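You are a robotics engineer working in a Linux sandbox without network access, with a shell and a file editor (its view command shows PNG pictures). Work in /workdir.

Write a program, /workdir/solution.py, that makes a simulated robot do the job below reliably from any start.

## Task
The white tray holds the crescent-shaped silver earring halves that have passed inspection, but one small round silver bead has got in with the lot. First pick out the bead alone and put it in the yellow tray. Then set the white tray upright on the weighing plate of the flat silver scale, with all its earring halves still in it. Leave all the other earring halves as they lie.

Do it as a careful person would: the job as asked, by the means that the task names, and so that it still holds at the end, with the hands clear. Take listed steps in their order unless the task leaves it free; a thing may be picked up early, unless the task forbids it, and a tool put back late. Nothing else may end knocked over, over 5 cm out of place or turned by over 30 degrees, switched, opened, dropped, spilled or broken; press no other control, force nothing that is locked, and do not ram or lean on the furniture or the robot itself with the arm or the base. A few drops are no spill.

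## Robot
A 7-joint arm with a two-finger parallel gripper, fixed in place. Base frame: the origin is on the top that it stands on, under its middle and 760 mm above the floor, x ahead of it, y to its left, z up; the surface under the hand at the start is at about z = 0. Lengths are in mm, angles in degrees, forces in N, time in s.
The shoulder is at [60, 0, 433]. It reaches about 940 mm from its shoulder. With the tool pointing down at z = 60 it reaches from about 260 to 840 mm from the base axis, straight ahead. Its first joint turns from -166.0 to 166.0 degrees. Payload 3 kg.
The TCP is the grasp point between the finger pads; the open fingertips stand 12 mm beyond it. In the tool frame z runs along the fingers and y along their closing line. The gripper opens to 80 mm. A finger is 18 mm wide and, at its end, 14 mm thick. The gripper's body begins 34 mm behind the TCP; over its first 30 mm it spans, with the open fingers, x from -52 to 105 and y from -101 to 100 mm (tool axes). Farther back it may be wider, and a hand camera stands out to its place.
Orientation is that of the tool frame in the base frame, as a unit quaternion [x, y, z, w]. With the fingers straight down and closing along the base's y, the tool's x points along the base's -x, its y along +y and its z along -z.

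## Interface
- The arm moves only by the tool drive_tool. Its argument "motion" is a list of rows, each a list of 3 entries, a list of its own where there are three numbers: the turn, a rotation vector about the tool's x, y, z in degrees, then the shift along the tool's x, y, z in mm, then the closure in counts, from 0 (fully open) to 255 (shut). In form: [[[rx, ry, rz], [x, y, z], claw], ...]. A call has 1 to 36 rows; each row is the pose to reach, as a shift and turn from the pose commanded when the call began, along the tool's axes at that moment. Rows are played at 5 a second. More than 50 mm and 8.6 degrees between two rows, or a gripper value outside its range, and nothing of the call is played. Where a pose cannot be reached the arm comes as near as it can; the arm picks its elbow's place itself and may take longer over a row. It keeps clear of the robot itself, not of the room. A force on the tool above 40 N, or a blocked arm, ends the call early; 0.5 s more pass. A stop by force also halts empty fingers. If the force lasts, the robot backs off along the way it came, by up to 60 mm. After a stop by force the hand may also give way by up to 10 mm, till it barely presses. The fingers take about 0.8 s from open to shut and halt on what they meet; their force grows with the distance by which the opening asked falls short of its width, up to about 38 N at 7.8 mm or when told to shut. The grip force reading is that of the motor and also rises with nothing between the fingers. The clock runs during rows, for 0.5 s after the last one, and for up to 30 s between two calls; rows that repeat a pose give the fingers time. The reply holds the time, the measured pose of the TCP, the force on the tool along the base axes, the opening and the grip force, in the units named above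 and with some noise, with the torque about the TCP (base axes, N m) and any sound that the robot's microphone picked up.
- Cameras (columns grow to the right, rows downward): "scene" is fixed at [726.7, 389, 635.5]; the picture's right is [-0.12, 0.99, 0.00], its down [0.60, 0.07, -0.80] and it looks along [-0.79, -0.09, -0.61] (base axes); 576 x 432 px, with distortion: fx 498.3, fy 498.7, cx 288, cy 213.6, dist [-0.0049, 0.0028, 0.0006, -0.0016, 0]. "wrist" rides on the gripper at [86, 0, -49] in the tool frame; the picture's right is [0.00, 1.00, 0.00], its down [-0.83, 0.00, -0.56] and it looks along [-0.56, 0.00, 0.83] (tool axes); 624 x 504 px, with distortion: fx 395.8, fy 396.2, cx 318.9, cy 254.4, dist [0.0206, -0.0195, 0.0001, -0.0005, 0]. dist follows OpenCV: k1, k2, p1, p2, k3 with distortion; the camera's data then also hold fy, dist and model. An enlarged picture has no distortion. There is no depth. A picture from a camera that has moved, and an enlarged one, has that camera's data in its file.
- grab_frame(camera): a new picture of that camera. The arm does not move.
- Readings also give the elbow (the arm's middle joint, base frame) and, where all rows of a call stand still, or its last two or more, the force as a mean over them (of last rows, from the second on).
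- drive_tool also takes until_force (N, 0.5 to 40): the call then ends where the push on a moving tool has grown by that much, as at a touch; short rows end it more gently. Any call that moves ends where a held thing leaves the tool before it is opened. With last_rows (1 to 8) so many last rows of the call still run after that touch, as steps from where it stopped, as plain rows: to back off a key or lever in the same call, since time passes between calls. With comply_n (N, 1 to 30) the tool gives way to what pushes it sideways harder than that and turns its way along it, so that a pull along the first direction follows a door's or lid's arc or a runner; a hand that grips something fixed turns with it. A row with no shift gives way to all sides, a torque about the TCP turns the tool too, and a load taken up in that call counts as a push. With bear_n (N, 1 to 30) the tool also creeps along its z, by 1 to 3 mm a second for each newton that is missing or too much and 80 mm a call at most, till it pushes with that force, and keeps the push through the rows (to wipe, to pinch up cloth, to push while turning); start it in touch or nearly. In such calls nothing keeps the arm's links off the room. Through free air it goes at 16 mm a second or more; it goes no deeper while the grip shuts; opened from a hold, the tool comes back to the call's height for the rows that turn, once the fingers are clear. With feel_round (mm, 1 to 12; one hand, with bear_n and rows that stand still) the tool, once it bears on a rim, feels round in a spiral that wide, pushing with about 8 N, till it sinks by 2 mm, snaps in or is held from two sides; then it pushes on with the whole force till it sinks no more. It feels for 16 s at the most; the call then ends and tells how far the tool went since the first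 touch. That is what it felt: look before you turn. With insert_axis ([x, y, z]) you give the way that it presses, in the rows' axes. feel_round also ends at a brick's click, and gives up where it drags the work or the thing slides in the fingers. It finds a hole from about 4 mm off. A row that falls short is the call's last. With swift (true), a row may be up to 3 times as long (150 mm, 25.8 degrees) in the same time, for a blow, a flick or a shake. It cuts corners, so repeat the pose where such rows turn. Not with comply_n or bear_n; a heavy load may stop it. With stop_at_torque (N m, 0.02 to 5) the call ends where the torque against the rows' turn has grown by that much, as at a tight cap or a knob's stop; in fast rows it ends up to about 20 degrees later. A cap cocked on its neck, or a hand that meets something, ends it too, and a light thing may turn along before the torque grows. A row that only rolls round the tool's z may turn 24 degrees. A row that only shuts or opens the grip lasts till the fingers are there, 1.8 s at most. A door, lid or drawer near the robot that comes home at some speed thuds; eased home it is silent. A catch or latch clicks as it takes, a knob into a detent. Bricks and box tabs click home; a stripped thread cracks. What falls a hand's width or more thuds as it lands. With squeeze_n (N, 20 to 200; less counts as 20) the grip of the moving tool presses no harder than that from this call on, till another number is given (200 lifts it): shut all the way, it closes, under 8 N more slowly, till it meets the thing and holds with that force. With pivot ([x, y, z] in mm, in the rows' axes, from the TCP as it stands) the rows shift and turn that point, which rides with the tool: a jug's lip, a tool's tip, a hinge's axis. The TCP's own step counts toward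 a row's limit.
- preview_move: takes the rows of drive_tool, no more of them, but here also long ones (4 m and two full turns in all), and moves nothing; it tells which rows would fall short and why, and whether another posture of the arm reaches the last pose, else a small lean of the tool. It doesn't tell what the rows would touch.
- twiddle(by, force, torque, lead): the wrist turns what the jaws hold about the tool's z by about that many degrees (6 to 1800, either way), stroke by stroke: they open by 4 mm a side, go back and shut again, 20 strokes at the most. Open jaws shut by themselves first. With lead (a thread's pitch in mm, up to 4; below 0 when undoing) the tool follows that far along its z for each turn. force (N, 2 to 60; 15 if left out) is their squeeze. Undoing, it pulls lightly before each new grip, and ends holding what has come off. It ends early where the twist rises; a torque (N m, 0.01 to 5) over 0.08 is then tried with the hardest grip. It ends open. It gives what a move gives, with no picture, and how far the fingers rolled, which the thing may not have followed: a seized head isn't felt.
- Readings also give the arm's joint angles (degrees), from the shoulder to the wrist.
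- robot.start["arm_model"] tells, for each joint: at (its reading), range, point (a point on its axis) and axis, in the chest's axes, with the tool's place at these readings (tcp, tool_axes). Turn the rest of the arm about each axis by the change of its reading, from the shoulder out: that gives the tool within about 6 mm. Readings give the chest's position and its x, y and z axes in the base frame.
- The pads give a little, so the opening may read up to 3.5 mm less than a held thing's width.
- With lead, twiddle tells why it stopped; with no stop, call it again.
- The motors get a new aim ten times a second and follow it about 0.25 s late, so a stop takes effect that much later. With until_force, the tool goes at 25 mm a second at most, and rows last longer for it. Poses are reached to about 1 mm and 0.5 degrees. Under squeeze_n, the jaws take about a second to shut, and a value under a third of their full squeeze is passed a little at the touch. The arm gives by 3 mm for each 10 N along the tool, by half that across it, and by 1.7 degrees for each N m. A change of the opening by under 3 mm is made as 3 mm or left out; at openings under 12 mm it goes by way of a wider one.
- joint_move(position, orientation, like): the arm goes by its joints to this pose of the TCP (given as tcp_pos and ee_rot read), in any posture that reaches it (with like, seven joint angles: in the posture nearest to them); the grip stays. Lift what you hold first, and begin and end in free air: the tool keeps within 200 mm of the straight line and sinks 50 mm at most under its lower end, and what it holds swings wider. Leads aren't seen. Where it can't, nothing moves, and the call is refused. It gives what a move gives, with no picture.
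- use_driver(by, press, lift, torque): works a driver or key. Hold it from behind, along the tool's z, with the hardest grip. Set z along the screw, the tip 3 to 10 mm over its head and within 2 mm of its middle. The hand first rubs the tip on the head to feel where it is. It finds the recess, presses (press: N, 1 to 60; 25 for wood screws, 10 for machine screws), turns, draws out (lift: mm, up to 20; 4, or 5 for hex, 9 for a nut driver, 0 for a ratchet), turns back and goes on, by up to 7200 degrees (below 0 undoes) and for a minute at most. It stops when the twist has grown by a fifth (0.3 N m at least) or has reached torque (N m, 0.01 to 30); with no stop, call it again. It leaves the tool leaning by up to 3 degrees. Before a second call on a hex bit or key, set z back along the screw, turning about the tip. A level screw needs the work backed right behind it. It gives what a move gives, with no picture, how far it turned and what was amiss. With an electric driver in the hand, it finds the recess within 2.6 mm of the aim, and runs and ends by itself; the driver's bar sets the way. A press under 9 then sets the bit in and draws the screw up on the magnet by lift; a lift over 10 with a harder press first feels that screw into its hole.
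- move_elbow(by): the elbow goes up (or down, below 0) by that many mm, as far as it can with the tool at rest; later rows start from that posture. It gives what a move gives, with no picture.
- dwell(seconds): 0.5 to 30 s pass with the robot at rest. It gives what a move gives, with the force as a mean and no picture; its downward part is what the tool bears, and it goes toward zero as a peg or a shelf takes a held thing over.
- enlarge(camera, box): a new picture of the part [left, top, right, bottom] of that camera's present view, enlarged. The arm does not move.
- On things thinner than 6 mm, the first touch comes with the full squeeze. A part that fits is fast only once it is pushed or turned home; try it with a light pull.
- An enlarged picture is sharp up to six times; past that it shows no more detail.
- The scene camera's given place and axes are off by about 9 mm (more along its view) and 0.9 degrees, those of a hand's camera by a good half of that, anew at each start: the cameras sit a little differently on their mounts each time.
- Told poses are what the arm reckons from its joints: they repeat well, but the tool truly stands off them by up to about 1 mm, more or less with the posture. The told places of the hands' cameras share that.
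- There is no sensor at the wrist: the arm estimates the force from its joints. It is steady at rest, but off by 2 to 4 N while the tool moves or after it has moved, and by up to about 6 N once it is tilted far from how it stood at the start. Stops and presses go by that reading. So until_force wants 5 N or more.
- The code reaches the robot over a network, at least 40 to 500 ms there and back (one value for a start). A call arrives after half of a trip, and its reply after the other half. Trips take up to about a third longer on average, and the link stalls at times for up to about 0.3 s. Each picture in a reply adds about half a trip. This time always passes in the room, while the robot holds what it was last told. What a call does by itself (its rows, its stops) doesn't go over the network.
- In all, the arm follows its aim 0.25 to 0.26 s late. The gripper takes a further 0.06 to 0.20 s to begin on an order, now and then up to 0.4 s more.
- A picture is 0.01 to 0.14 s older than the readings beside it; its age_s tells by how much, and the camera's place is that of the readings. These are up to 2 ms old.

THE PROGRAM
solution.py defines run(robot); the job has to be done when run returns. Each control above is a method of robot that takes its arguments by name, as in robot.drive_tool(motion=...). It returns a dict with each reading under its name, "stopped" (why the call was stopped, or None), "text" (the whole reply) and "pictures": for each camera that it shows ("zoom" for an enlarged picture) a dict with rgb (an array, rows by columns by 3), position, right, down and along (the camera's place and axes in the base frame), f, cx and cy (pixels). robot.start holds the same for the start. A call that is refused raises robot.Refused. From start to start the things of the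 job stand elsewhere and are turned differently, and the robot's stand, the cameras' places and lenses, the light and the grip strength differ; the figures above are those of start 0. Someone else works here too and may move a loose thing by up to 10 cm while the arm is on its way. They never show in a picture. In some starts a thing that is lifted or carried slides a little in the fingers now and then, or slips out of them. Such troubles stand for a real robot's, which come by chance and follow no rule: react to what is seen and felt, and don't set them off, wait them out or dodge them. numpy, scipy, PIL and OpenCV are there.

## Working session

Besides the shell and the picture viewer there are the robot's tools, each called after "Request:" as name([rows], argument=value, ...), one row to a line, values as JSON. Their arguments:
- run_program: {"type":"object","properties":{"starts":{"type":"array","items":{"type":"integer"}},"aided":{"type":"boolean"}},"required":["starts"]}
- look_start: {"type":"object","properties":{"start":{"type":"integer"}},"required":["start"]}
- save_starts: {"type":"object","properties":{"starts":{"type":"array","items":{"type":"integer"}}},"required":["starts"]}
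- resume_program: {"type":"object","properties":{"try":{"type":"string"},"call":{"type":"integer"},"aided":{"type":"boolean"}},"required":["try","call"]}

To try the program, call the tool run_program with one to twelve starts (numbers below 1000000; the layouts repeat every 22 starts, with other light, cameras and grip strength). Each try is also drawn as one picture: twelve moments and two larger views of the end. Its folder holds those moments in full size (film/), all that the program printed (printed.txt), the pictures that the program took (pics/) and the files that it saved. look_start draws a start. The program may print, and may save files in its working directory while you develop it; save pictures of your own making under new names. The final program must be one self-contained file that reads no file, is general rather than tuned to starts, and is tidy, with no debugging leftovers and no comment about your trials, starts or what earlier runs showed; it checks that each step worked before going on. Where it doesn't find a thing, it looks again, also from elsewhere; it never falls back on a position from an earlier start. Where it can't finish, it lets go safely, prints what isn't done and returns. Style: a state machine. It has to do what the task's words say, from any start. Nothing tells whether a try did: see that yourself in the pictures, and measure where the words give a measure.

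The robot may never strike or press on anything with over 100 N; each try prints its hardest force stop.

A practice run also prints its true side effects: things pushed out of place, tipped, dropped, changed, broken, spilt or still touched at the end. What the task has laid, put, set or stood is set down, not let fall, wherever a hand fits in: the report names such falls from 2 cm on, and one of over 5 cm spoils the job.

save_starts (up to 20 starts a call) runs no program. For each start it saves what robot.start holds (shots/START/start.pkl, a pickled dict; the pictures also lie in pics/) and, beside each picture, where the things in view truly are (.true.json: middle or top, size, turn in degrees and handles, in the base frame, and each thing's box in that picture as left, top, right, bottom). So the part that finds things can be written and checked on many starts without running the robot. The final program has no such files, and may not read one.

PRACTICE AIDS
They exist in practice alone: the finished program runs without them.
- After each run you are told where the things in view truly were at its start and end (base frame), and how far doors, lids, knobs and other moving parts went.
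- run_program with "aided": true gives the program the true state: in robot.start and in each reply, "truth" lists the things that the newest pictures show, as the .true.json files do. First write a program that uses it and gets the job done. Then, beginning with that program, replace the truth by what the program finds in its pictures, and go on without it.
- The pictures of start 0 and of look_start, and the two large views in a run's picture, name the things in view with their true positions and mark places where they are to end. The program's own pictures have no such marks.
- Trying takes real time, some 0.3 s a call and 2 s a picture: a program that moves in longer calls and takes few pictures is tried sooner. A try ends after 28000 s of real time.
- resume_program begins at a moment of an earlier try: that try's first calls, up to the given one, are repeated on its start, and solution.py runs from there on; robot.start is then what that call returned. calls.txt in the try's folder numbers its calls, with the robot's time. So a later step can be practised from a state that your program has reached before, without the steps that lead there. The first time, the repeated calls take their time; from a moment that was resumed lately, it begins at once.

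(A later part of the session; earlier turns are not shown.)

```bash
cd /workdir; cat > dev/base.py <<'E'
import numpy as np, cv2, pickle
from scipy.spatial.transform import Rotation as Rot
Z=np.array([0,0,1.]);SH=np.array([60.,0,0])
def unit(h): return np.array([np.cos(np.radians(h)),np.sin(np.radians(h)),0.])
def wrap(a): return (a+180)%360-180
def azim(p): return np.degrees(np.arctan2(p[1],p[0]-60))
def down(h):
    x=unit(h);z=-Z;return np.stack([x,np.cross(z,x),z],1)
def counts(w): return int(np.clip(round(255*(1-w/80)),0,255))
def proj(p,P):
    d=np.asarray(P,float)-p['position']; x=d@p['right'];y=d@p['down'];z=d@p['along']
    return np.stack([p['f']*x/z+p['cx'],p.get('fy',p['f'])*y/z+p['cy']],-1)
class Arm:
    def __init__(s,robot):
        s.r=robot;s.last=robot.start;s.claw=0;s.log=[];s.truth={}
        s.note(robot.start,'start')
    def note(s,rep,tag):
        if 'tcp_pos' in rep: s.last=rep
        for t in rep.get('truth',[]) or []:
            if t['name']=='silver bead' and t['centre'][2]>100 and t['centre'][1]**2+t['centre'][0]**2>600**2: continue
            s.truth[t['name']]=t
        if rep.get('pictures'): s.log.append((tag,rep,s.last,dict(s.truth)))
        return rep
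    @property
    def p(s): return np.array(s.last['tcp_pos'],float)
    @property
    def R(s): return Rot.from_quat(s.last['ee_rot']).as_matrix()
    @property
    def heading(s): return np.degrees(np.arctan2(s.R[1,0],s.R[0,0]))
    def rows(s,p,h,step=35,astep=8,arc=False):
        p0,R0,h0=s.p,s.R,s.heading
        a0,a1=azim(p0),azim(p)
        t0=180+a0-h0; t0+=360*round((s.last['joint angles'][6]-t0)/360)
        t1=wrap(180+a1-h+45)-45
        dh=(a1-a0)-(t1-t0)
        if abs(wrap(h-h0))<3 and np.linalg.norm(p-p0)<100: dh=wrap(h-h0)
        r0,r1=np.hypot(*(p0-SH)[:2]),np.hypot(*(p-SH)[:2])
        n=int(max(1,np.ceil(np.linalg.norm(p-p0)*(1.2 if arc else 1)/step),np.ceil(abs(dh)/astep)))
        out=[]
        for k in range(1,n+1):
            t=k/n
            q=p0+(p-p0)*t
            if arc: q=SH+unit(a0+(a1-a0)*t)*(r0+(r1-r0)*t)+Z*q[2]
            out.append((q,down(h0+dh*t)))
        return out
    def go(s,p,h,w=None,step=35,astep=8,arc=False,hold=1,**kw):
        p=np.array(p,float)
        if w is not None: s.claw=counts(w)
        way=s.rows(p,h,step,astep,arc)
        while way:
            part,way=way[:30],way[30:]
            p0,R0=s.p,s.R
            m=[[Rot.from_matrix(R0.T@R).as_rotvec(degrees=True).tolist(),(R0.T@(q-p0)).tolist(),s.claw] for q,R in part]
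            if not way: m+=[m[-1]]*hold
            rep=s.note(s.r.drive_tool(motion=m,**kw),'move')
            print(rep['time_s'],'go',np.round(p,1),round(h,1),'->',rep['tcp_pos'],round(s.heading,1),np.round(rep['joint angles']).astype(int).tolist(),'F',rep['contact_force'],'w',rep['width'],rep['grip_force'],rep['stopped'])
            extra=[k for k in rep if k not in ('stopped','text','time_s','tcp_pos','ee_rot','contact_force','ft_torque','width','grip_force','joint angles','elbow','chest position','chest axes','truth','pictures',"joints allow a turn about the tool's z of")]
            if extra: print('   ',{k:rep[k] for k in extra})
            if rep['stopped'] or np.linalg.norm(s.p-part[-1][0])>6: break
        return rep
    def grip(s,w,**kw):
        s.claw=counts(w)
        rep=s.note(s.r.drive_tool(motion=[[[0,0,0],[0,0,0],s.claw]]*3,**kw),'grip')
        print(rep['time_s'],'grip',w,rep['tcp_pos'],'F',rep['contact_force'],'w',rep['width'],rep['grip_force'],rep['stopped'])
        return rep
    def shot(s,tag,cam='wrist'):
        return s.note(s.r.grab_frame(camera=cam),tag)['pictures'][cam]
    def zoom(s,tag,pic,pts,cam='wrist'):
        uv=proj(pic,pts);H,W=pic['rgb'].shape[:2]
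        lo,hi=uv.min(0),uv.max(0);c=(lo+hi)/2;k=min(1,max((hi-lo)/[W,H]));half=np.array([W,H])*k/2
        c=np.clip(c,half,[W,H]-half)
        return s.note(s.r.enlarge(camera=cam,box=[int(x) for x in (*(c-half),*(c+half))]),tag)
    def save(s): pickle.dump(s.log,open('log.pkl','wb'))
def box(c,h,l,w,zs=(0,20)):
    return np.array([c*[1,1,0]+unit(h)*a*l/2+unit(h+90)*b*w/2+Z*z for a in(-1,1) for b in(-1,1) for z in zs])
E
cat > dev/aided.py <<'E'
def run(robot):
    a=Arm(robot)
    try: job(a)
    finally: a.save()
def job(a):
    def get(n):
        T=a.truth[n];c=np.array(T.get('centre',T.get('top')),float);h=T['yaw']
        if abs(wrap(h-azim(c)))>90:h+=180
        return c*[1,1,0],h
    def tell(tag):
        print('TRUTH',tag,[(n,a.truth[n]['centre'],a.truth[n]['yaw'],a.truth[n]['tilt']) for n in('silver bead','good parts tray','bent parts tray') if n in a.truth])
    c,h=get('good parts tray');az=azim(c);u=unit(az);r=np.hypot(*(c-SH)[:2])
    a.go(a.p*[1,1,0]+Z*max(300,a.p[2]),a.heading)
    a.go(SH+u*340+Z*320,az-170,arc=True);a.shot('over');a.shot('scene','scene');tell('over')
    c,h=get('good parts tray')
    a.go(SH+u*max(r+20,315)+Z*170,az-90,arc=True);p=a.shot('v1');a.zoom('v1z',p,box(c,h,135,105));tell('v1')
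    c,h=get('good parts tray')
    a.go(SH+u*max(r+25,280)+Z*110,az-5);p=a.shot('v2');a.zoom('v2z',p,box(c,h,135,105));tell('v2')
    for att in range(4):
        for k in range(3):
            b=np.array(a.truth['silver bead']['centre'],float);h=azim(b)-5
            a.go(b*[1,1,0]+Z*48,h,22);p=a.shot('hover');a.zoom('hoverz',p,box(b,h,50,50,(9,)));tell('hover')
            if np.linalg.norm(b-a.truth['silver bead']['centre'])<2:break
        a.go(b*[1,1,0]+Z*48,h)
        a.go(b*[1,1,0]+Z*(b[2]+8.2),h,step=5,until_force=7);a.shot('low');tell('low')
        a.grip(0,squeeze_n=20);a.shot('shut')
        rep=a.go(a.p*[1,1,0]+Z*44,h,step=8);a.shot('lifted');tell('lifted')
        if a.last['width']<3:
            a.go(a.p*[1,1,0]+Z*60,h,40);a.shot('lost');a.shot('lost','scene');tell('lost');continue
        y,hy=get('bent parts tray')
        a.go(y+Z*44,azim(y)-5,step=20);a.shot('overyellow');tell('overyellow')
        if a.last['width']<3:
            a.go(a.p*[1,1,0]+Z*100,a.heading,40);a.shot('lost');a.shot('lost','scene');tell('lost');continue
        y,hy=get('bent parts tray')
        a.go(y+Z*44,azim(y)-5,step=20)
        a.go(y+Z*12,a.heading,step=4,until_force=6);a.shot('down');tell('down')
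        a.grip(22);a.go(a.p+Z*30,a.heading,step=10);a.shot('released');a.go(y+Z*110,a.heading,80);p=a.shot('yellow');a.zoom('yellowz',p,box(y,hy,135,105));tell('yellow')
        break
    s,hs=get('bench scale pan')
    a.go(s+Z*260,azim(s)-60);a.shot('scale')
    a.go(SH+u*max(r+25,280)+Z*110,az-5);p=a.shot('v3');c,h=get('good parts tray');a.zoom('v3z',p,box(c,h,135,105));tell('v3')
    for att in range(3):
        for k in range(3):
            c,h=get('good parts tray')
            side=unit(h+90)*np.sign(unit(h+90)@(s-c))
            g=c+side*39
            a.go(g+Z*50,h,16);a.shot('wallhover');tell('wallhover')
            if np.linalg.norm(c-get('good parts tray')[0])<2:break
        a.go(g+Z*50,h)
        a.go(g+Z*19,h,step=5,until_force=7);a.shot('walllow')
        a.grip(0,squeeze_n=30);a.shot('wallshut');tell('wallshut')
        rep=a.go(g+Z*(19+28),h,step=6);a.shot('traylifted');a.shot('traylifted','scene');tell('traylifted')
        if rep['stopped']:
            a.grip(16);a.go(a.p+Z*30,a.heading);a.shot('lost');tell('lost');continue
        s,hs=get('bench scale pan')
        h2=h+wrap(hs-90-h)
        g2=s+Rot.from_euler('z',h2-h,degrees=True).apply(g-c)
        rep=a.go(g2+Z*47,h2,step=14,astep=5);a.shot('trayover');a.shot('trayover','scene');tell('trayover')
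        if rep['stopped']:
            a.grip(16);a.go(a.p+Z*30,a.heading);a.shot('lost');a.shot('lost','scene');tell('lost');break
        a.go(g2+Z*30,h2,step=3,until_force=6);a.shot('traydown');tell('traydown')
        a.grip(16);a.go(a.p+Z*35,h2,step=10);a.go(s+Z*150,h2,80);p=a.shot('end');a.zoom('endz',p,box(s,h2,135,105,(18,38)));tell('end')
        a.go(s+Z*260,h2);a.shot('endhigh');a.shot('end','scene')
        break
E
cat dev/base.py dev/aided.py > solution.py
```

```text
(no output)
```

Request:
run_program(starts=[0,4,5], aided=true)

```text
start 0: the program ran to its end; ended at 61 s after 59 calls; force stops 0; side effects: none; picture: runs/005_start0/film.png
truly, at the start (base frame, mm): silver bead middle [62.0, 318.0, 9.0], turned 90.0 degrees; bent parts tray middle [83.0, 460.0, 10.0], turned 94.0 degrees; good parts tray middle [65.0, 315.0, 10.0], turned 93.0 degrees; bench scale pan top [247.0, 384.0, 18.0], turned 92.0 degrees; magnifying glass middle [-55.0, 520.0, 9.0], turned 105.0 degrees; lid middle [-45.0, 730.0, 51.0], turned 94.0 degrees; recast drawer middle [105.0, 742.0, 178.0], slid to 0.0 (shut 0.0, open 105.0); packing box middle [-45.0, 730.0, 26.0], turned 94.0 degrees; broken parts tray middle [-40.0, 315.0, 10.0], turned 86.0 degrees; samples drawer middle [105.0, 742.0, 126.0], slid to 0.0 (shut 0.0, open 105.0); set-aside earring half middle [39.0, 346.0, 5.0], turned -50.0 degrees
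truly, at the end (base frame, mm): silver bead middle [82.0, 461.0, 9.0], turned 87.0 degrees; bent parts tray middle [83.0, 460.0, 10.0], turned 94.0 degrees; good parts tray middle [247.0, 384.0, 28.0], turned 2.0 degrees; bench scale pan top [247.0, 384.0, 18.0], turned 92.0 degrees; set-aside earring half middle [278.0, 410.0, 23.0], turned -141.0 degrees; set-aside earring half middle [209.0, 369.0, 23.0], turned -1.0 degrees; set-aside earring half middle [206.0, 392.0, 23.0], turned 69.0 degrees; set-aside earring half middle [219.0, 413.0, 23.0], turned 149.0 degrees; bench scale middle [265.0, 385.0, 9.0], turned 92.0 degrees; bench scale tare button middle [349.0, 443.0, 19.0], slid to -0.0 (shut 0.0, open 2.0); tweezers leaf middle [302.0, 269.0, 4.0], turned to -0.0 degrees (shut 0.0, open 6.0); steel tweezers middle [293.0, 264.0, 4.0], turned 168.0 degrees; steel weighing dish middle [325.0, 530.0, 15.0], turned 90.0 degrees; parts shovel middle [179.0, 579.0, 7.0], turned 22.0 degrees; rose drawer middle [295.0, 742.0, 178.0], slid to 0.0 (shut 0.0, open 105.0); bent drawer middle [200.0, 742.0, 178.0], slid to 0.0 (shut 0.0, open 105.0)
truly, parts that move: recast drawer slides from 0 (shut) to 105 (open) mm: 0 at the start, 0 to 0 on the way, 0 at the end; samples drawer slides from 0 (shut) to 105 (open) mm: 0 at the start, 0 to 0 on the way, 0 at the end; tweezers leaf turns from 0 (shut) to 6 (open) degrees: -0 at the start, -0 to -0 on the way, -0 at the end; bench scale tare button slides from 0 (shut) to 2 (open) mm: -0 at the start, -0 to -0 on the way, -0 at the end; plated drawer slides from 0 (shut) to 105 (open) mm: 0 at the start, 0 to 0 on the way, 0 at the end; gold drawer slides from 0 (shut) to 105 (open) mm: 0 at the start, 0 to 0 on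 the way, 0 at the end; bent drawer slides from 0 (shut) to 105 (open) mm: 0 at the start, 0 to 0 on the way, 0 at the end; rose drawer slides from 0 (shut) to 105 (open) mm: 0 at the start, 0 to 0 on the way, 0 at the end
, -1, 160, -2, -14, -189] F [0.3, 0.9, 1.8] w 49.8 0.1 None
TRUTH wallhover [('silver bead', [82.0, 461.0, 9.0], 87.0, 0), ('good parts tray', [65.0, 315.0, 10.0], 93.0, 0), ('bent parts tray', [83.0, 460.0, 10.0], 94.0, 0)]
41.0 go [103.9 317.   50. ] 93.0 -> [104.3, 316.9, 50.0] 93.2 [82, 34, -1, 160, -3, -14, -189] F [2.8, -1.1, 0.1] w 19.8 0.1 None
43.2 go [103.9 317.   19. ] 93.0 -> [103.7, 317.2, 19.1] 93.2 [83, 41, -1, 156, -3, -17, -188] F [1.2, 0.7, 1.1] w 15.9 0.1 None
44.9 grip 0 [103.9, 317.4, 18.5] F [-0.8, 0.8, 2.8] w 2.4 37.9 None
TRUTH wallshut [('silver bead', [82.0, 461.0, 9.0], 87.0, 0), ('good parts tray', [66.0, 315.0, 10.0], 93.0, 0), ('bent parts tray', [83.0, 460.0, 10.0], 94.0, 0)]
46.9 go [103.9 317.   47. ] 93.0 -> [103.6, 317.0, 47.5] 93.1 [83, 34, -2, 160, -4, -14, -188] F [0.8, 0.9, -2.8] w 2.4 37.6 None
TRUTH traylifted [('silver bead', [82.0, 461.0, 9.0], 87.0, 0), ('good parts tray', [66.0, 315.0, 39.0], 93.0, 0), ('bent parts tray', [83.0, 460.0, 10.0], 94.0, 0)]
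52.0 go [248.4 345.   47. ] 2.0 -> [249.0, 345.1, 46.2] 2.1 [64, 36, 2, 147, 28, -3, -143] F [0.2, -0.1, 0.5] w 2.4 38.1 None
TRUTH trayover [('silver bead', [82.0, 461.0, 9.0], 87.0, 0), ('good parts tray', [247.0, 384.0, 38.0], 2.0, 0), ('bent parts tray', [83.0, 460.0, 10.0], 94.0, 0)]
54.0 go [248.4 345.   30. ] 2.0 -> [248.6, 344.8, 36.3] 2.2 [63, 38, 4, 147, 27, -5, -143] F [1.9, 0.0, 0.2] w 2.4 37.8 stopped in row 5: the force on the tool changed by as much as was asked; the commanded pose now lies on the row's line, as far along as the tool got
    {'stopped in row 5': "the force on the tool changed by as much as was asked; the commanded pose now lies on the row's line, as far along as the tool got"}
TRUTH traydown [('silver bead', [82.0, 461.0, 9.0], 87.0, 0), ('good parts tray', [247.0, 384.0, 28.0], 2.0, 0), ('bent parts tray', [83.0, 460.0, 10.0], 94.0, 0)]
55.7 grip 16 [248.5, 344.8, 36.3] F [1.7, 0.1, -0.1] w 16.2 0.1 None
57.4 go [248.5 344.8  71.3] 2.0 -> [248.2, 345.2, 70.9] 1.7 [67, 31, 0, 150, 27, 0, -141] F [2.4, -1.5, -0.9] w 16.2 0.2 None
58.8 go [247. 384. 150.] 2.0 -> [246.5, 383.8, 150.9] 2.2 [82, 18, -15, 150, 17, 14, -130] F [1.0, 0.0, -0.1] w 79.8 0.1 None
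TRUTH end [('silver bead', [82.0, 461.0, 9.0], 87.0, 0), ('good parts tray', [247.0, 384.0, 28.0], 2.0, 0), ('bent parts tray', [83.0, 460.0, 10.0], 94.0, 0)]
60.9 go [247. 384. 260.] 2.0 -> [247.4, 383.5, 259.4] 1.8 [86, -3, -22, 151, -2, 31, -117] F [1.4, 3.0, -0.9] w 79.8 0.1 None

start 4: the program ran to its end; ended at 75 s after 59 calls; force stops 0; side effects: none; picture: runs/005_start4/film.png
truly, at the start (base frame, mm): silver bead middle [181.0, -198.0, 9.0], turned -45.0 degrees; bent parts tray middle [273.0, -314.0, 10.0], turned 143.0 degrees; good parts tray middle [177.0, -198.0, 10.0], turned -42.0 degrees; bench scale pan top [97.0, -376.0, 18.0], turned -43.0 degrees; recast drawer middle [451.0, -528.0, 178.0], slid to 0.0 (shut 0.0, open 105.0); magnifying glass middle [407.0, -258.0, 9.0], turned -30.0 degrees; samples drawer middle [451.0, -528.0, 126.0], slid to 0.0 (shut 0.0, open 105.0); broken parts tray middle [251.0, -124.0, 10.0], turned -49.0 degrees; bent drawer middle [384.0, -595.0, 178.0], slid to 0.0 (shut 0.0, open 105.0); lid middle [548.0, -413.0, 51.0], turned -41.0 degrees; gold drawer middle [451.0, -528.0, 74.0], slid to 0.0 (shut 0.0, open 105.0); parts shovel middle [283.0, -466.0, 7.0], turned -113.0 degrees; beads drawer middle [384.0, -595.0, 126.0], slid to 0.0 (shut 0.0, open 105.0); packing box middle [548.0, -413.0, 26.0], turned -41.0 degrees; small parts chest middle [386.0, -598.0, 108.0], turned -135.0 degrees; black drawer middle [384.0, -595.0, 74.0], slid to 0.0 (shut 0.0, open 105.0)
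truly, at the end (base frame, mm): silver bead middle [272.0, -314.0, 9.0], turned -42.0 degrees; bent parts tray middle [273.0, -314.0, 10.0], turned 143.0 degrees; good parts tray middle [96.0, -376.0, 28.0], turned -133.0 degrees; bench scale pan top [97.0, -376.0, 18.0], turned -43.0 degrees; set-aside earring half middle [112.0, -339.0, 23.0], turned -136.0 degrees; set-aside earring half middle [92.0, -417.0, 23.0], turned 84.0 degrees; set-aside earring half middle [131.0, -354.0, 23.0], turned -66.0 degrees; set-aside earring half middle [136.0, -377.0, 23.0], turned 13.0 degrees; bench scale middle [85.0, -389.0, 9.0], turned -43.0 degrees; bench scale tare button middle [67.0, -489.0, 19.0], slid to -0.0 (shut 0.0, open 2.0); tweezers leaf middle [-23.0, -333.0, 4.0], turned to -0.0 degrees (shut 0.0, open 6.0); steel tweezers middle [-20.0, -323.0, 4.0], turned 33.0 degrees; steel weighing dish middle [145.0, -534.0, 15.0], turned -45.0 degrees; parts shovel middle [283.0, -466.0, 7.0], turned -113.0 degrees; rose drawer middle [317.0, -663.0, 178.0], slid to 0.0 (shut 0.0, open 105.0); bent drawer middle [384.0, -595.0, 178.0], slid to 0.0 (shut 0.0, open 105.0)
truly, parts that move: recast drawer slides from 0 (shut) to 105 (open) mm: 0 at the start, 0 to 0 on the way, 0 at the end; samples drawer slides from 0 (shut) to 105 (open) mm: 0 at the start, 0 to 0 on the way, 0 at the end; bent drawer slides from 0 (shut) to 105 (open) mm: 0 at the start, 0 to 0 on the way, 0 at the end; gold drawer slides from 0 (shut) to 105 (open) mm: 0 at the start, 0 to 0 on the way, 0 at the end; beads drawer slides from 0 (shut) to 105 (open) mm: 0 at the start, 0 to 0 on the way, 0 at the end; black drawer slides from 0 (shut) to 105 (open) mm: 0 at the start, 0 to 0 on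 the way, 0 at the end; bench scale tare button slides from 0 (shut) to 2 (open) mm: -0 at the start, -0 to -0 on the way, -0 at the end; rose drawer slides from 0 (shut) to 105 (open) mm: 0 at the start, 0 to 0 on the way, 0 at the end
arts tray', [177.0, -198.0, 10.0], -42.0, 0), ('bent parts tray', [273.0, -314.0, 10.0], 143.0, 0)]
49.6 go [ 150.9 -227.    50. ] -42.0 -> [151.1, -227.2, 50.2] -41.9 [-61, 37, -9, 170, -12, -28, -196] F [-0.2, -0.5, -1.8] w 16.1 0.1 None
52.0 go [ 150.9 -227.    19. ] -42.0 -> [150.6, -227.0, 19.0] -42.1 [-58, 46, -11, 165, -15, -31, -191] F [0.6, 0.4, -0.8] w 16.1 0.1 None
54.5 grip 0 [150.6, -226.9, 19.1] F [0.6, 0.4, -0.6] w 2.2 34.8 None
TRUTH wallshut [('silver bead', [272.0, -314.0, 9.0], -42.0, 0), ('good parts tray', [176.0, -199.0, 10.0], -42.0, 0), ('bent parts tray', [273.0, -314.0, 10.0], 143.0, 0)]
57.0 go [ 150.9 -227.    47. ] -42.0 -> [151.1, -227.6, 46.8] -41.9 [-58, 38, -12, 169, -17, -28, -191] F [1.0, -0.1, -2.5] w 2.2 35.1 None
TRUTH traylifted [('silver bead', [272.0, -314.0, 9.0], -42.0, 0), ('good parts tray', [177.0, -200.0, 38.0], -42.0, 0), ('bent parts tray', [273.0, -314.0, 10.0], 143.0, 0)]
62.8 go [  68.5 -349.4   47. ] -133.0 -> [68.5, -348.7, 46.5] -133.0 [-88, 35, 0, 156, 1, -10, -136] F [1.2, -0.2, -1.5] w 2.2 34.7 None
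TRUTH trayover [('silver bead', [272.0, -314.0, 9.0], -42.0, 0), ('good parts tray', [96.0, -376.0, 38.0], -133.0, 0), ('bent parts tray', [273.0, -314.0, 10.0], 143.0, 0)]
65.7 go [  68.5 -349.4   30. ] -133.0 -> [68.5, -349.4, 37.2] -132.9 [-88, 37, 0, 154, 0, -11, -136] F [0.2, 0.9, -0.1] w 2.2 35.4 stopped in row 5: the force on the tool changed by as much as was asked; the commanded pose now lies on the row's line, as far along as the tool got
    {'stopped in row 5': "the force on the tool changed by as much as was asked; the commanded pose now lies on the row's line, as far along as the tool got"}
TRUTH traydown [('silver bead', [272.0, -314.0, 9.0], -42.0, 0), ('good parts tray', [96.0, -376.0, 28.0], -133.0, 0), ('bent parts tray', [273.0, -314.0, 10.0], 143.0, 0)]
67.8 grip 16 [68.5, -349.2, 37.1] F [0.3, 1.0, -0.4] w 16.3 0.0 None
69.7 go [  68.5 -349.2   72.1] -133.0 -> [68.6, -348.6, 72.4] -133.3 [-88, 29, 0, 158, 0, -7, -135] F [0.0, -0.6, -2.3] w 16.3 0.0 None
71.3 go [  97. -376.  150.] -133.0 -> [96.5, -376.7, 149.8] -133.2 [-86, 13, 1, 158, 0, 9, -131] F [0.2, -0.3, -1.3] w 79.6 0.0 None
TRUTH end [('silver bead', [272.0, -314.0, 9.0], -42.0, 0), ('good parts tray', [96.0, -376.0, 28.0], -133.0, 0), ('bent parts tray', [273.0, -314.0, 10.0], 143.0, 0)]
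74.0 go [  97. -376.  260.] -133.0 -> [97.4, -375.4, 260.4] -132.7 [-84, -10, 0, 160, 0, 30, -131] F [-0.2, -0.6, -1.9] w 79.6 0.1 None

start 5: the program ran to its end; ended at 64 s after 59 calls; force stops 0; side effects: none; picture: runs/005_start5/film.png
truly, at the start (base frame, mm): silver bead middle [269.0, 181.0, 9.0], turned 45.0 degrees; bent parts tray middle [354.0, 269.0, 10.0], turned 43.0 degrees; good parts tray middle [269.0, 177.0, 10.0], turned 48.0 degrees; bench scale pan top [446.0, 97.0, 18.0], turned 47.0 degrees; magnifying glass middle [329.0, 407.0, 9.0], turned 60.0 degrees; set-aside earring half middle [272.0, 218.0, 5.0], turned -95.0 degrees; recast drawer middle [599.0, 451.0, 178.0], slid to 0.0 (shut 0.0, open 105.0); broken parts tray middle [195.0, 251.0, 10.0], turned 41.0 degrees; samples drawer middle [599.0, 451.0, 126.0], slid to 0.0 (shut 0.0, open 105.0); parts shovel middle [536.0, 283.0, 7.0], turned -23.0 degrees; lid middle [484.0, 548.0, 51.0], turned 49.0 degrees; gold drawer middle [599.0, 451.0, 74.0], slid to 0.0 (shut 0.0, open 105.0); packing box middle [484.0, 548.0, 26.0], turned 49.0 degrees; beads drawer middle [666.0, 383.0, 126.0], slid to 0.0 (shut 0.0, open 105.0); plated drawer middle [599.0, 451.0, 22.0], slid to 0.0 (shut 0.0, open 105.0); gold-plated ring middle [603.0, 425.0, 13.0], turned -1.0 degrees
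truly, at the end (base frame, mm): silver bead middle [353.0, 268.0, 9.0], turned 44.0 degrees; bent parts tray middle [354.0, 269.0, 10.0], turned 43.0 degrees; good parts tray middle [446.0, 96.0, 28.0], turned -43.0 degrees; bench scale pan top [446.0, 97.0, 18.0], turned 47.0 degrees; set-aside earring half middle [409.0, 112.0, 23.0], turned -46.0 degrees; set-aside earring half middle [487.0, 92.0, 23.0], turned 174.0 degrees; set-aside earring half middle [423.0, 131.0, 23.0], turned 24.0 degrees; set-aside earring half middle [447.0, 137.0, 23.0], turned 103.0 degrees; bench scale middle [460.0, 85.0, 9.0], turned 47.0 degrees; bench scale tare button middle [560.0, 66.0, 19.0], slid to -0.0 (shut 0.0, open 2.0); tweezers leaf middle [404.0, -23.0, 4.0], turned to -0.0 degrees (shut 0.0, open 6.0); steel tweezers middle [394.0, -20.0, 4.0], turned 123.0 degrees; steel weighing dish middle [605.0, 145.0, 15.0], turned 45.0 degrees; parts shovel middle [536.0, 283.0, 7.0], turned -23.0 degrees; broken parts tray middle [195.0, 251.0, 10.0], turned 41.0 degrees; small parts chest middle [669.0, 386.0, 108.0], turned -45.0 degrees
truly, parts that move: recast drawer slides from 0 (shut) to 105 (open) mm: 0 at the start, 0 to 0 on the way, 0 at the end; samples drawer slides from 0 (shut) to 105 (open) mm: 0 at the start, 0 to 0 on the way, 0 at the end; gold drawer slides from 0 (shut) to 105 (open) mm: 0 at the start, 0 to 0 on the way, 0 at the end; beads drawer slides from 0 (shut) to 105 (open) mm: 0 at the start, 0 to 0 on the way, 0 at the end; plated drawer slides from 0 (shut) to 105 (open) mm: 0 at the start, 0 to 0 on the way, 0 at the end; tweezers leaf turns from 0 (shut) to 6 (open) degrees: -0 at the start, -0 to -0 on the way, -0 at the end; bench scale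 tare button slides from 0 (shut) to 2 (open) mm: -0 at the start, -0 to -0 on the way, -0 at the end; bent drawer slides from 0 (shut) to 105 (open) mm: 0 at the start, 0 to 0 on the way, 0 at the end
 w 41.2 0.0 None
TRUTH wallhover [('silver bead', [353.0, 268.0, 9.0], 44.0, 0), ('good parts tray', [269.0, 177.0, 10.0], 48.0, 0), ('bent parts tray', [354.0, 269.0, 10.0], 43.0, 0)]
42.3 go [298.  150.9  50. ] 48.0 -> [298.7, 151.4, 49.6] 48.0 [34, 35, -2, 165, -3, -20, -193] F [0.1, 0.6, -0.5] w 16.1 0.0 None
44.6 go [298.  150.9  19. ] 48.0 -> [297.9, 150.6, 18.6] 48.0 [33, 42, -2, 161, -4, -24, -192] F [-0.9, -1.0, -0.3] w 16.1 0.0 None
46.4 grip 0 [298.0, 150.6, 18.8] F [-0.5, -1.2, -0.4] w 2.4 26.2 None
TRUTH wallshut [('silver bead', [353.0, 268.0, 9.0], 44.0, 0), ('good parts tray', [269.0, 176.0, 10.0], 48.0, 0), ('bent parts tray', [354.0, 269.0, 10.0], 43.0, 0)]
48.5 go [298.  150.9  47. ] 48.0 -> [297.1, 151.4, 46.9] 48.0 [35, 36, -3, 165, -4, -21, -192] F [-0.4, -0.7, -0.3] w 2.4 25.6 None
TRUTH traylifted [('silver bead', [353.0, 268.0, 9.0], 44.0, 0), ('good parts tray', [268.0, 177.0, 38.0], 48.0, 1), ('bent parts tray', [354.0, 269.0, 10.0], 43.0, 0)]
53.8 go [419.4  68.5  47. ] -43.0 -> [420.4, 68.0, 46.5] -42.9 [10, 35, 4, 152, 18, -7, -142] F [-0.2, 0.9, 0.1] w 2.2 25.6 None
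TRUTH trayover [('silver bead', [353.0, 268.0, 9.0], 44.0, 0), ('good parts tray', [446.0, 96.0, 30.0], -43.0, 1), ('bent parts tray', [354.0, 269.0, 10.0], 43.0, 0)]
55.7 go [419.4  68.5  30. ] -43.0 -> [419.8, 67.9, 44.4] -42.8 [10, 36, 4, 152, 18, -8, -142] F [-0.5, 1.1, 2.0] w 2.2 26.6 stopped in row 3: the force on the tool changed by as much as was asked; the commanded pose now lies on the row's line, as far along as the tool got
    {'stopped in row 3': "the force on the tool changed by as much as was asked; the commanded pose now lies on the row's line, as far along as the tool got"}
TRUTH traydown [('silver bead', [353.0, 268.0, 9.0], 44.0, 0), ('good parts tray', [446.0, 96.0, 28.0], -43.0, 0), ('bent parts tray', [354.0, 269.0, 10.0], 43.0, 0)]
57.6 grip 16 [419.7, 68.1, 44.4] F [-0.3, 0.5, -0.1] w 16.2 0.1 None
59.3 go [419.7  68.1  79.4] -43.0 -> [419.6, 68.4, 79.6] -43.2 [13, 28, 2, 155, 18, -3, -140] F [-0.2, 0.4, -0.3] w 16.2 0.0 None
60.8 go [446.  97. 150.] -43.0 -> [446.2, 97.0, 149.9] -43.2 [27, 15, -10, 155, 12, 12, -132] F [0.8, -1.7, 0.8] w 80.0 0.1 None
TRUTH end [('silver bead', [353.0, 268.0, 9.0], 44.0, 0), ('good parts tray', [446.0, 96.0, 28.0], -43.0, 0), ('bent parts tray', [354.0, 269.0, 10.0], 43.0, 0)]
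63.1 go [446.  97. 260.] -43.0 -> [445.6, 97.1, 259.8] -42.7 [29, -7, -16, 157, -4, 30, -120] F [1.1, -0.1, -0.2] w 80.0 0.0 None
```

```bash
cd /workdir; grep -v "^    {" runs/005_start4/printed.txt | cut -c1-170 | head -26; grep -E "grip|stopped" runs/005_start[05]/printed.txt | grep -v "{" | cut -c1-150
cat > dev/show.py <<'E'
import sys,pickle,cv2,numpy as np
# usage: out cols width run:tag,tag ...
out,cols,w=sys.argv[1],int(sys.argv[2]),int(sys.argv[3]);ims=[]
for a in sys.argv[4:]:
    run,tags=a.split(':');log=pickle.load(open(f'/workdir/runs/{run}/log.pkl','rb'))
    for tag,rep,last,T in log:
        if tag in tags.split(','):
            for cam,p in rep['pictures'].items():
                x=np.ascontiguousarray(p['rgb'][...,::-1]);h=int(w*504/624)
                s=min(w/x.shape[1],h/x.shape[0]); x=cv2.resize(x,None,fx=s,fy=s,interpolation=cv2.INTER_AREA)
                c=np.zeros((h,w,3),np.uint8); c[:min(h,x.shape[0]),:x.shape[1]]=x[:h,:w]
                cv2.putText(c,f'{run} {tag}',(4,14),0,0.45,(0,255,255),1); ims.append(c)
while len(ims)%cols: ims.append(ims[0]*0)
cv2.imwrite(out,np.vstack([np.hstack(ims[i:i+cols]) for i in range(0,len(ims),cols)]))
E
python3 dev/show.py /tmp/x.png 5 390 005_start4:over,v1,v1z,v2,v2z,hover,hoverz,low,lifted,overyellow,down,released,yellowz,scale,wallhover,traylifted,trayover,endz
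```

```text
1.1 go [ 336.3 -260.3  336.7] -179.8 -> [336.2, -260.4, 336.7] -179.8 [-43, -21, 0, 156, 0, 45, -43] F [0.1, 0.0, 0.1] w 80.1 0.0 None
3.5 go [ 233.  -292.7  320. ] -229.4 -> [233.0, -292.5, 319.5] 130.5 [-58, -27, -1, 164, -1, 43, -9] F [0.4, 0.8, -1.7] w 80.1 0.1 None
TRUTH over [('silver bead', [181.0, -198.0, 9.0], -45.0, 0), ('good parts tray', [177.0, -198.0, 10.0], -42.0, 0), ('bent parts tray', [273.0, -314.0, 10.0], 143.0, 0)]
7.9 go [ 220.2 -271.2  170. ] -149.4 -> [220.1, -271.3, 170.6] -149.5 [-41, 2, -18, 170, 5, 8, -93] F [0.2, 0.0, -0.6] w 80.1 0.0 None
TRUTH v1 [('silver bead', [181.0, -198.0, 9.0], -45.0, 0), ('good parts tray', [177.0, -198.0, 10.0], -42.0, 0), ('bent parts tray', [273.0, -314.0, 10.0], 143.0, 0)]
12.0 go [ 202.4 -241.1  110. ] -64.4 -> [202.8, -240.9, 109.7] -64.2 [-57, 18, -5, 172, -9, -10, -168] F [-0.3, -0.7, -0.7] w 80.1 0.1 None
TRUTH v2 [('silver bead', [181.0, -198.0, 9.0], -45.0, 0), ('good parts tray', [177.0, -198.0, 10.0], -42.0, 0), ('bent parts tray', [273.0, -314.0, 10.0], 143.0, 0)]
14.6 go [ 181. -198.   48.] -63.6 -> [181.5, -197.6, 47.9] -63.9 [-53, 39, -6, 171, -8, -30, -167] F [-0.7, -1.8, -0.4] w 22.0 0.1 None
TRUTH hover [('silver bead', [181.0, -198.0, 9.0], -45.0, 0), ('good parts tray', [177.0, -198.0, 10.0], -42.0, 0), ('bent parts tray', [273.0, -314.0, 10.0], 143.0, 0)]
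16.7 go [ 181. -198.   48.] -63.6 -> [181.5, -197.7, 48.0] -63.2 [-53, 38, -6, 171, -8, -29, -168] F [-0.9, -1.2, -0.4] w 22.0 0.1 None
19.2 go [ 181.  -198.    17.2] -63.6 -> [181.5, -198.7, 17.4] -63.6 [-60, 46, 1, 167, 0, -33, -176] F [-0.2, -1.1, -0.6] w 22.0 0.0 None
TRUTH low [('silver bead', [181.0, -198.0, 9.0], -45.0, 0), ('good parts tray', [177.0, -198.0, 10.0], -42.0, 0), ('bent parts tray', [273.0, -314.0, 10.0], 143.0, 0)]
22.1 grip 0 [181.5, -198.7, 17.4] F [-0.1, -1.0, -0.5] w 8.1 23.3 None
24.4 go [ 181.5 -198.7   44. ] -63.6 -> [180.9, -198.7, 43.5] -63.6 [-59, 39, 0, 170, 0, -30, -175] F [-0.3, -1.1, -2.0] w 8.1 24.0 None
TRUTH lifted [('silver bead', [180.0, -198.0, 35.0], -45.0, 0), ('good parts tray', [177.0, -198.0, 10.0], -42.0, 0), ('bent parts tray', [273.0, -314.0, 10.0], 143.0, 0)
27.5 go [ 273. -314.   44.] -60.8 -> [272.7, -314.2, 45.0] -61.0 [-55, 35, -1, 151, -2, -6, -173] F [0.8, 0.1, -0.3] w 8.4 18.6 None
TRUTH overyellow [('silver bead', [272.0, -314.0, 36.0], -42.0, 1), ('good parts tray', [177.0, -198.0, 10.0], -42.0, 0), ('bent parts tray', [273.0, -314.0, 10.0], 143.0
29.2 go [ 273. -314.   44.] -60.8 -> [273.0, -313.8, 43.7] -61.0 [-56, 36, 0, 151, -2, -6, -173] F [1.2, 0.2, -0.8] w 8.4 18.4 None
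31.7 go [ 273. -314.   12.] -61.0 -> [273.2, -314.4, 16.7] -61.0 [-56, 41, 0, 148, -3, -9, -173] F [1.7, -0.5, 0.7] w 8.1 18.9 stopped in row 9: the force on the tool cha
TRUTH down [('silver bead', [272.0, -314.0, 9.0], -42.0, 0), ('good parts tray', [177.0, -198.0, 10.0], -42.0, 0), ('bent parts tray', [273.0, -314.0, 10.0], 143.0, 0)]
33.8 grip 22 [273.2, -314.3, 16.7] F [1.7, -0.6, -0.7] w 22.2 0.1 None
35.8 go [ 273.2 -314.3   46.7] -61.0 -> [273.2, -314.3, 46.7] -61.0 [-56, 35, 0, 151, -4, -6, -172] F [-1.0, 0.3, -1.5] w 22.2 0.1 None
37.8 go [ 273. -314.  110.] -61.0 -> [272.8, -314.0, 110.2] -61.0 [-58, 21, 1, 156, -5, 3, -171] F [-0.4, 0.5, -1.8] w 80.1 0.0 None
TRUTH yellow [('silver bead', [272.0, -314.0, 9.0], -42.0, 0), ('good parts tray', [177.0, -198.0, 10.0], -42.0, 0), ('bent parts tray', [273.0, -314.0, 10.0], 143.0, 0)]
41.9 go [  97. -376.  260.] -144.4 -> [97.9, -375.3, 261.3] -144.4 [-70, -11, -16, 160, -6, 30, -116] F [0.5, 0.3, -1.4] w 80.1 0.1 None
45.4 go [ 202.4 -241.1  110. ] -64.4 -> [202.2, -240.7, 109.5] -64.4 [-60, 18, 3, 172, 7, -10, -180] F [1.1, 0.9, -2.9] w 80.1 0.2 None
runs/005_start0/printed.txt:18.7 grip 0 [62.5, 317.4, 17.7] F [0.2, -0.2, 0.9] w 8.1 27.0 None
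runs/005_start0/printed.txt:27.1 go [ 83. 460.  12.] 82.0 -> [81.9, 460.3, 17.3] 82.1 [91, 44, -1, 134, 14, 2, -186] F [1.2, -0.9, 1.3] w 8.1 26.8 sto
runs/005_start0/printed.txt:28.7 grip 22 [82.0, 460.2, 17.3] F [1.6, -0.9, 1.2] w 21.9 0.0 None
runs/005_start0/printed.txt:44.9 grip 0 [103.9, 317.4, 18.5] F [-0.8, 0.8, 2.8] w 2.4 37.9 None
runs/005_start0/printed.txt:54.0 go [248.4 345.   30. ] 2.0 -> [248.6, 344.8, 36.3] 2.2 [63, 38, 4, 147, 27, -5, -143] F [1.9, 0.0, 0.2] w 2.4 37.8 st
runs/005_start0/printed.txt:55.7 grip 16 [248.5, 344.8, 36.3] F [1.7, 0.1, -0.1] w 16.2 0.1 None
runs/005_start5/printed.txt:18.7 grip 0 [268.9, 181.4, 17.0] F [0.1, -0.7, 0.9] w 8.0 19.7 None
runs/005_start5/printed.txt:27.1 go [354. 269.  12.] 37.4 -> [353.7, 268.7, 17.2] 37.6 [42, 42, 0, 145, -2, -6, -174] F [-0.5, -1.8, 1.3] w 8.0 20.0 s
runs/005_start5/printed.txt:28.8 grip 22 [353.6, 268.7, 17.1] F [-0.2, -1.7, 0.9] w 22.0 0.0 None
runs/005_start5/printed.txt:46.4 grip 0 [298.0, 150.6, 18.8] F [-0.5, -1.2, -0.4] w 2.4 26.2 None
runs/005_start5/printed.txt:55.7 go [419.4  68.5  30. ] -43.0 -> [419.8, 67.9, 44.4] -42.8 [10, 36, 4, 152, 18, -8, -142] F [-0.5, 1.1, 2.0] w 2.2 26.
runs/005_start5/printed.txt:57.6 grip 16 [419.7, 68.1, 44.4] F [-0.3, 0.5, -0.1] w 16.2 0.1 None
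```

View /tmp/x.png

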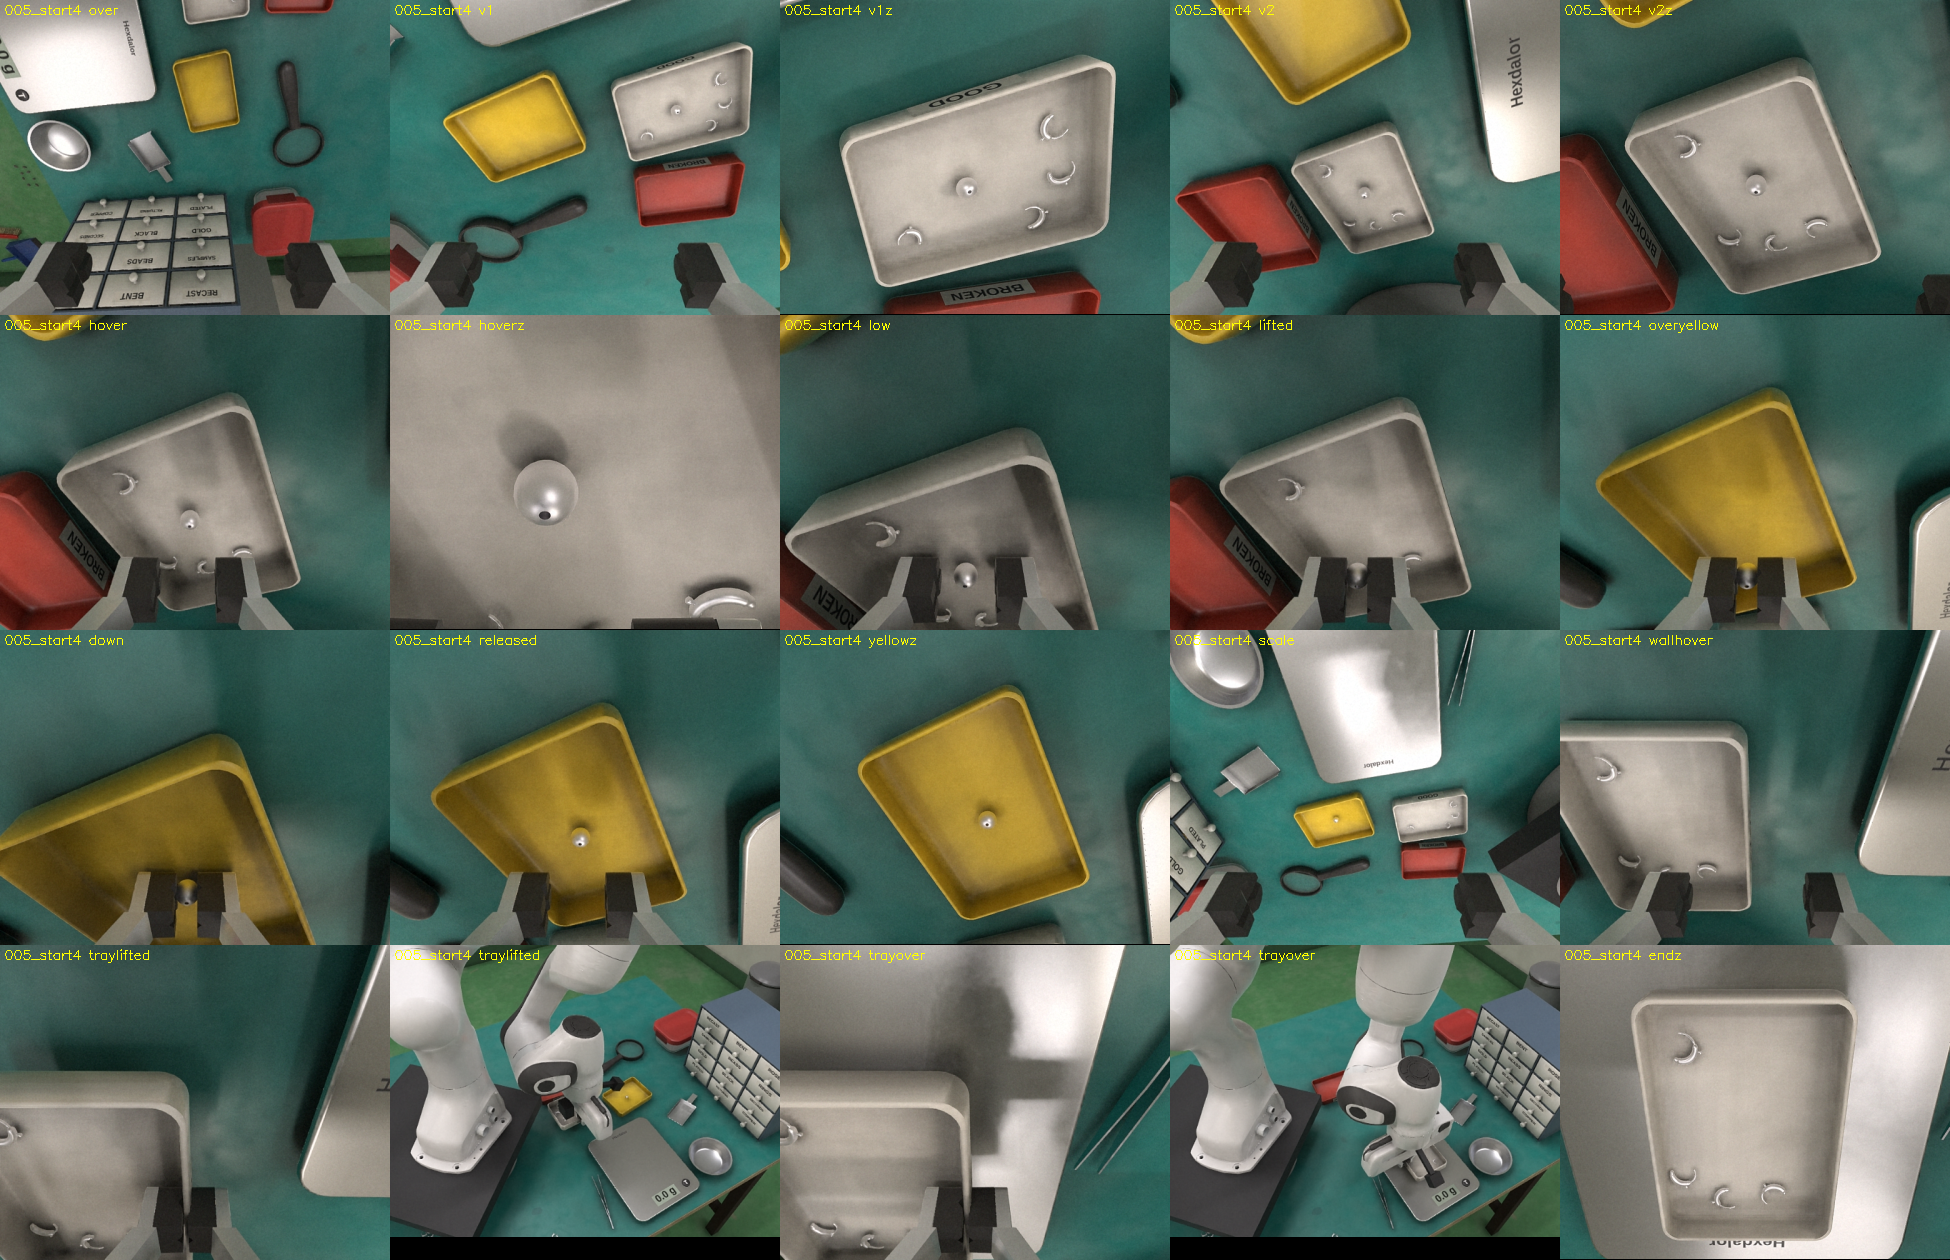

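```bash
cd /workdir; python3 - <<'E'
s=open('dev/aided.py').read()
s=s.replace("def run(robot):\n","import builtins\n_f=open('dbg.txt','w')\ndef print(*a): builtins.print(*a,file=_f,flush=True)\ndef run(robot):\n")
s=s.replace("a.go(s+Z*260,azim(s)-60);a.shot('scale')","a.go(s+unit(azim(s)-80)*75+Z*260,azim(s)-80);a.shot('scale')")
s=s.replace("g+Z*19,","g+Z*17.5,").replace("Z*(19+28)","Z*51").replace("g2+Z*47","g2+Z*51")
s=s.replace("a.go(g+Z*50,h)\n","a.grip(16);a.go(g+Z*50,h)\n")
open('dev/aided.py','w').write(s)
E
cat dev/base.py dev/aided.py > solution.py
```

```text
(no output)
```

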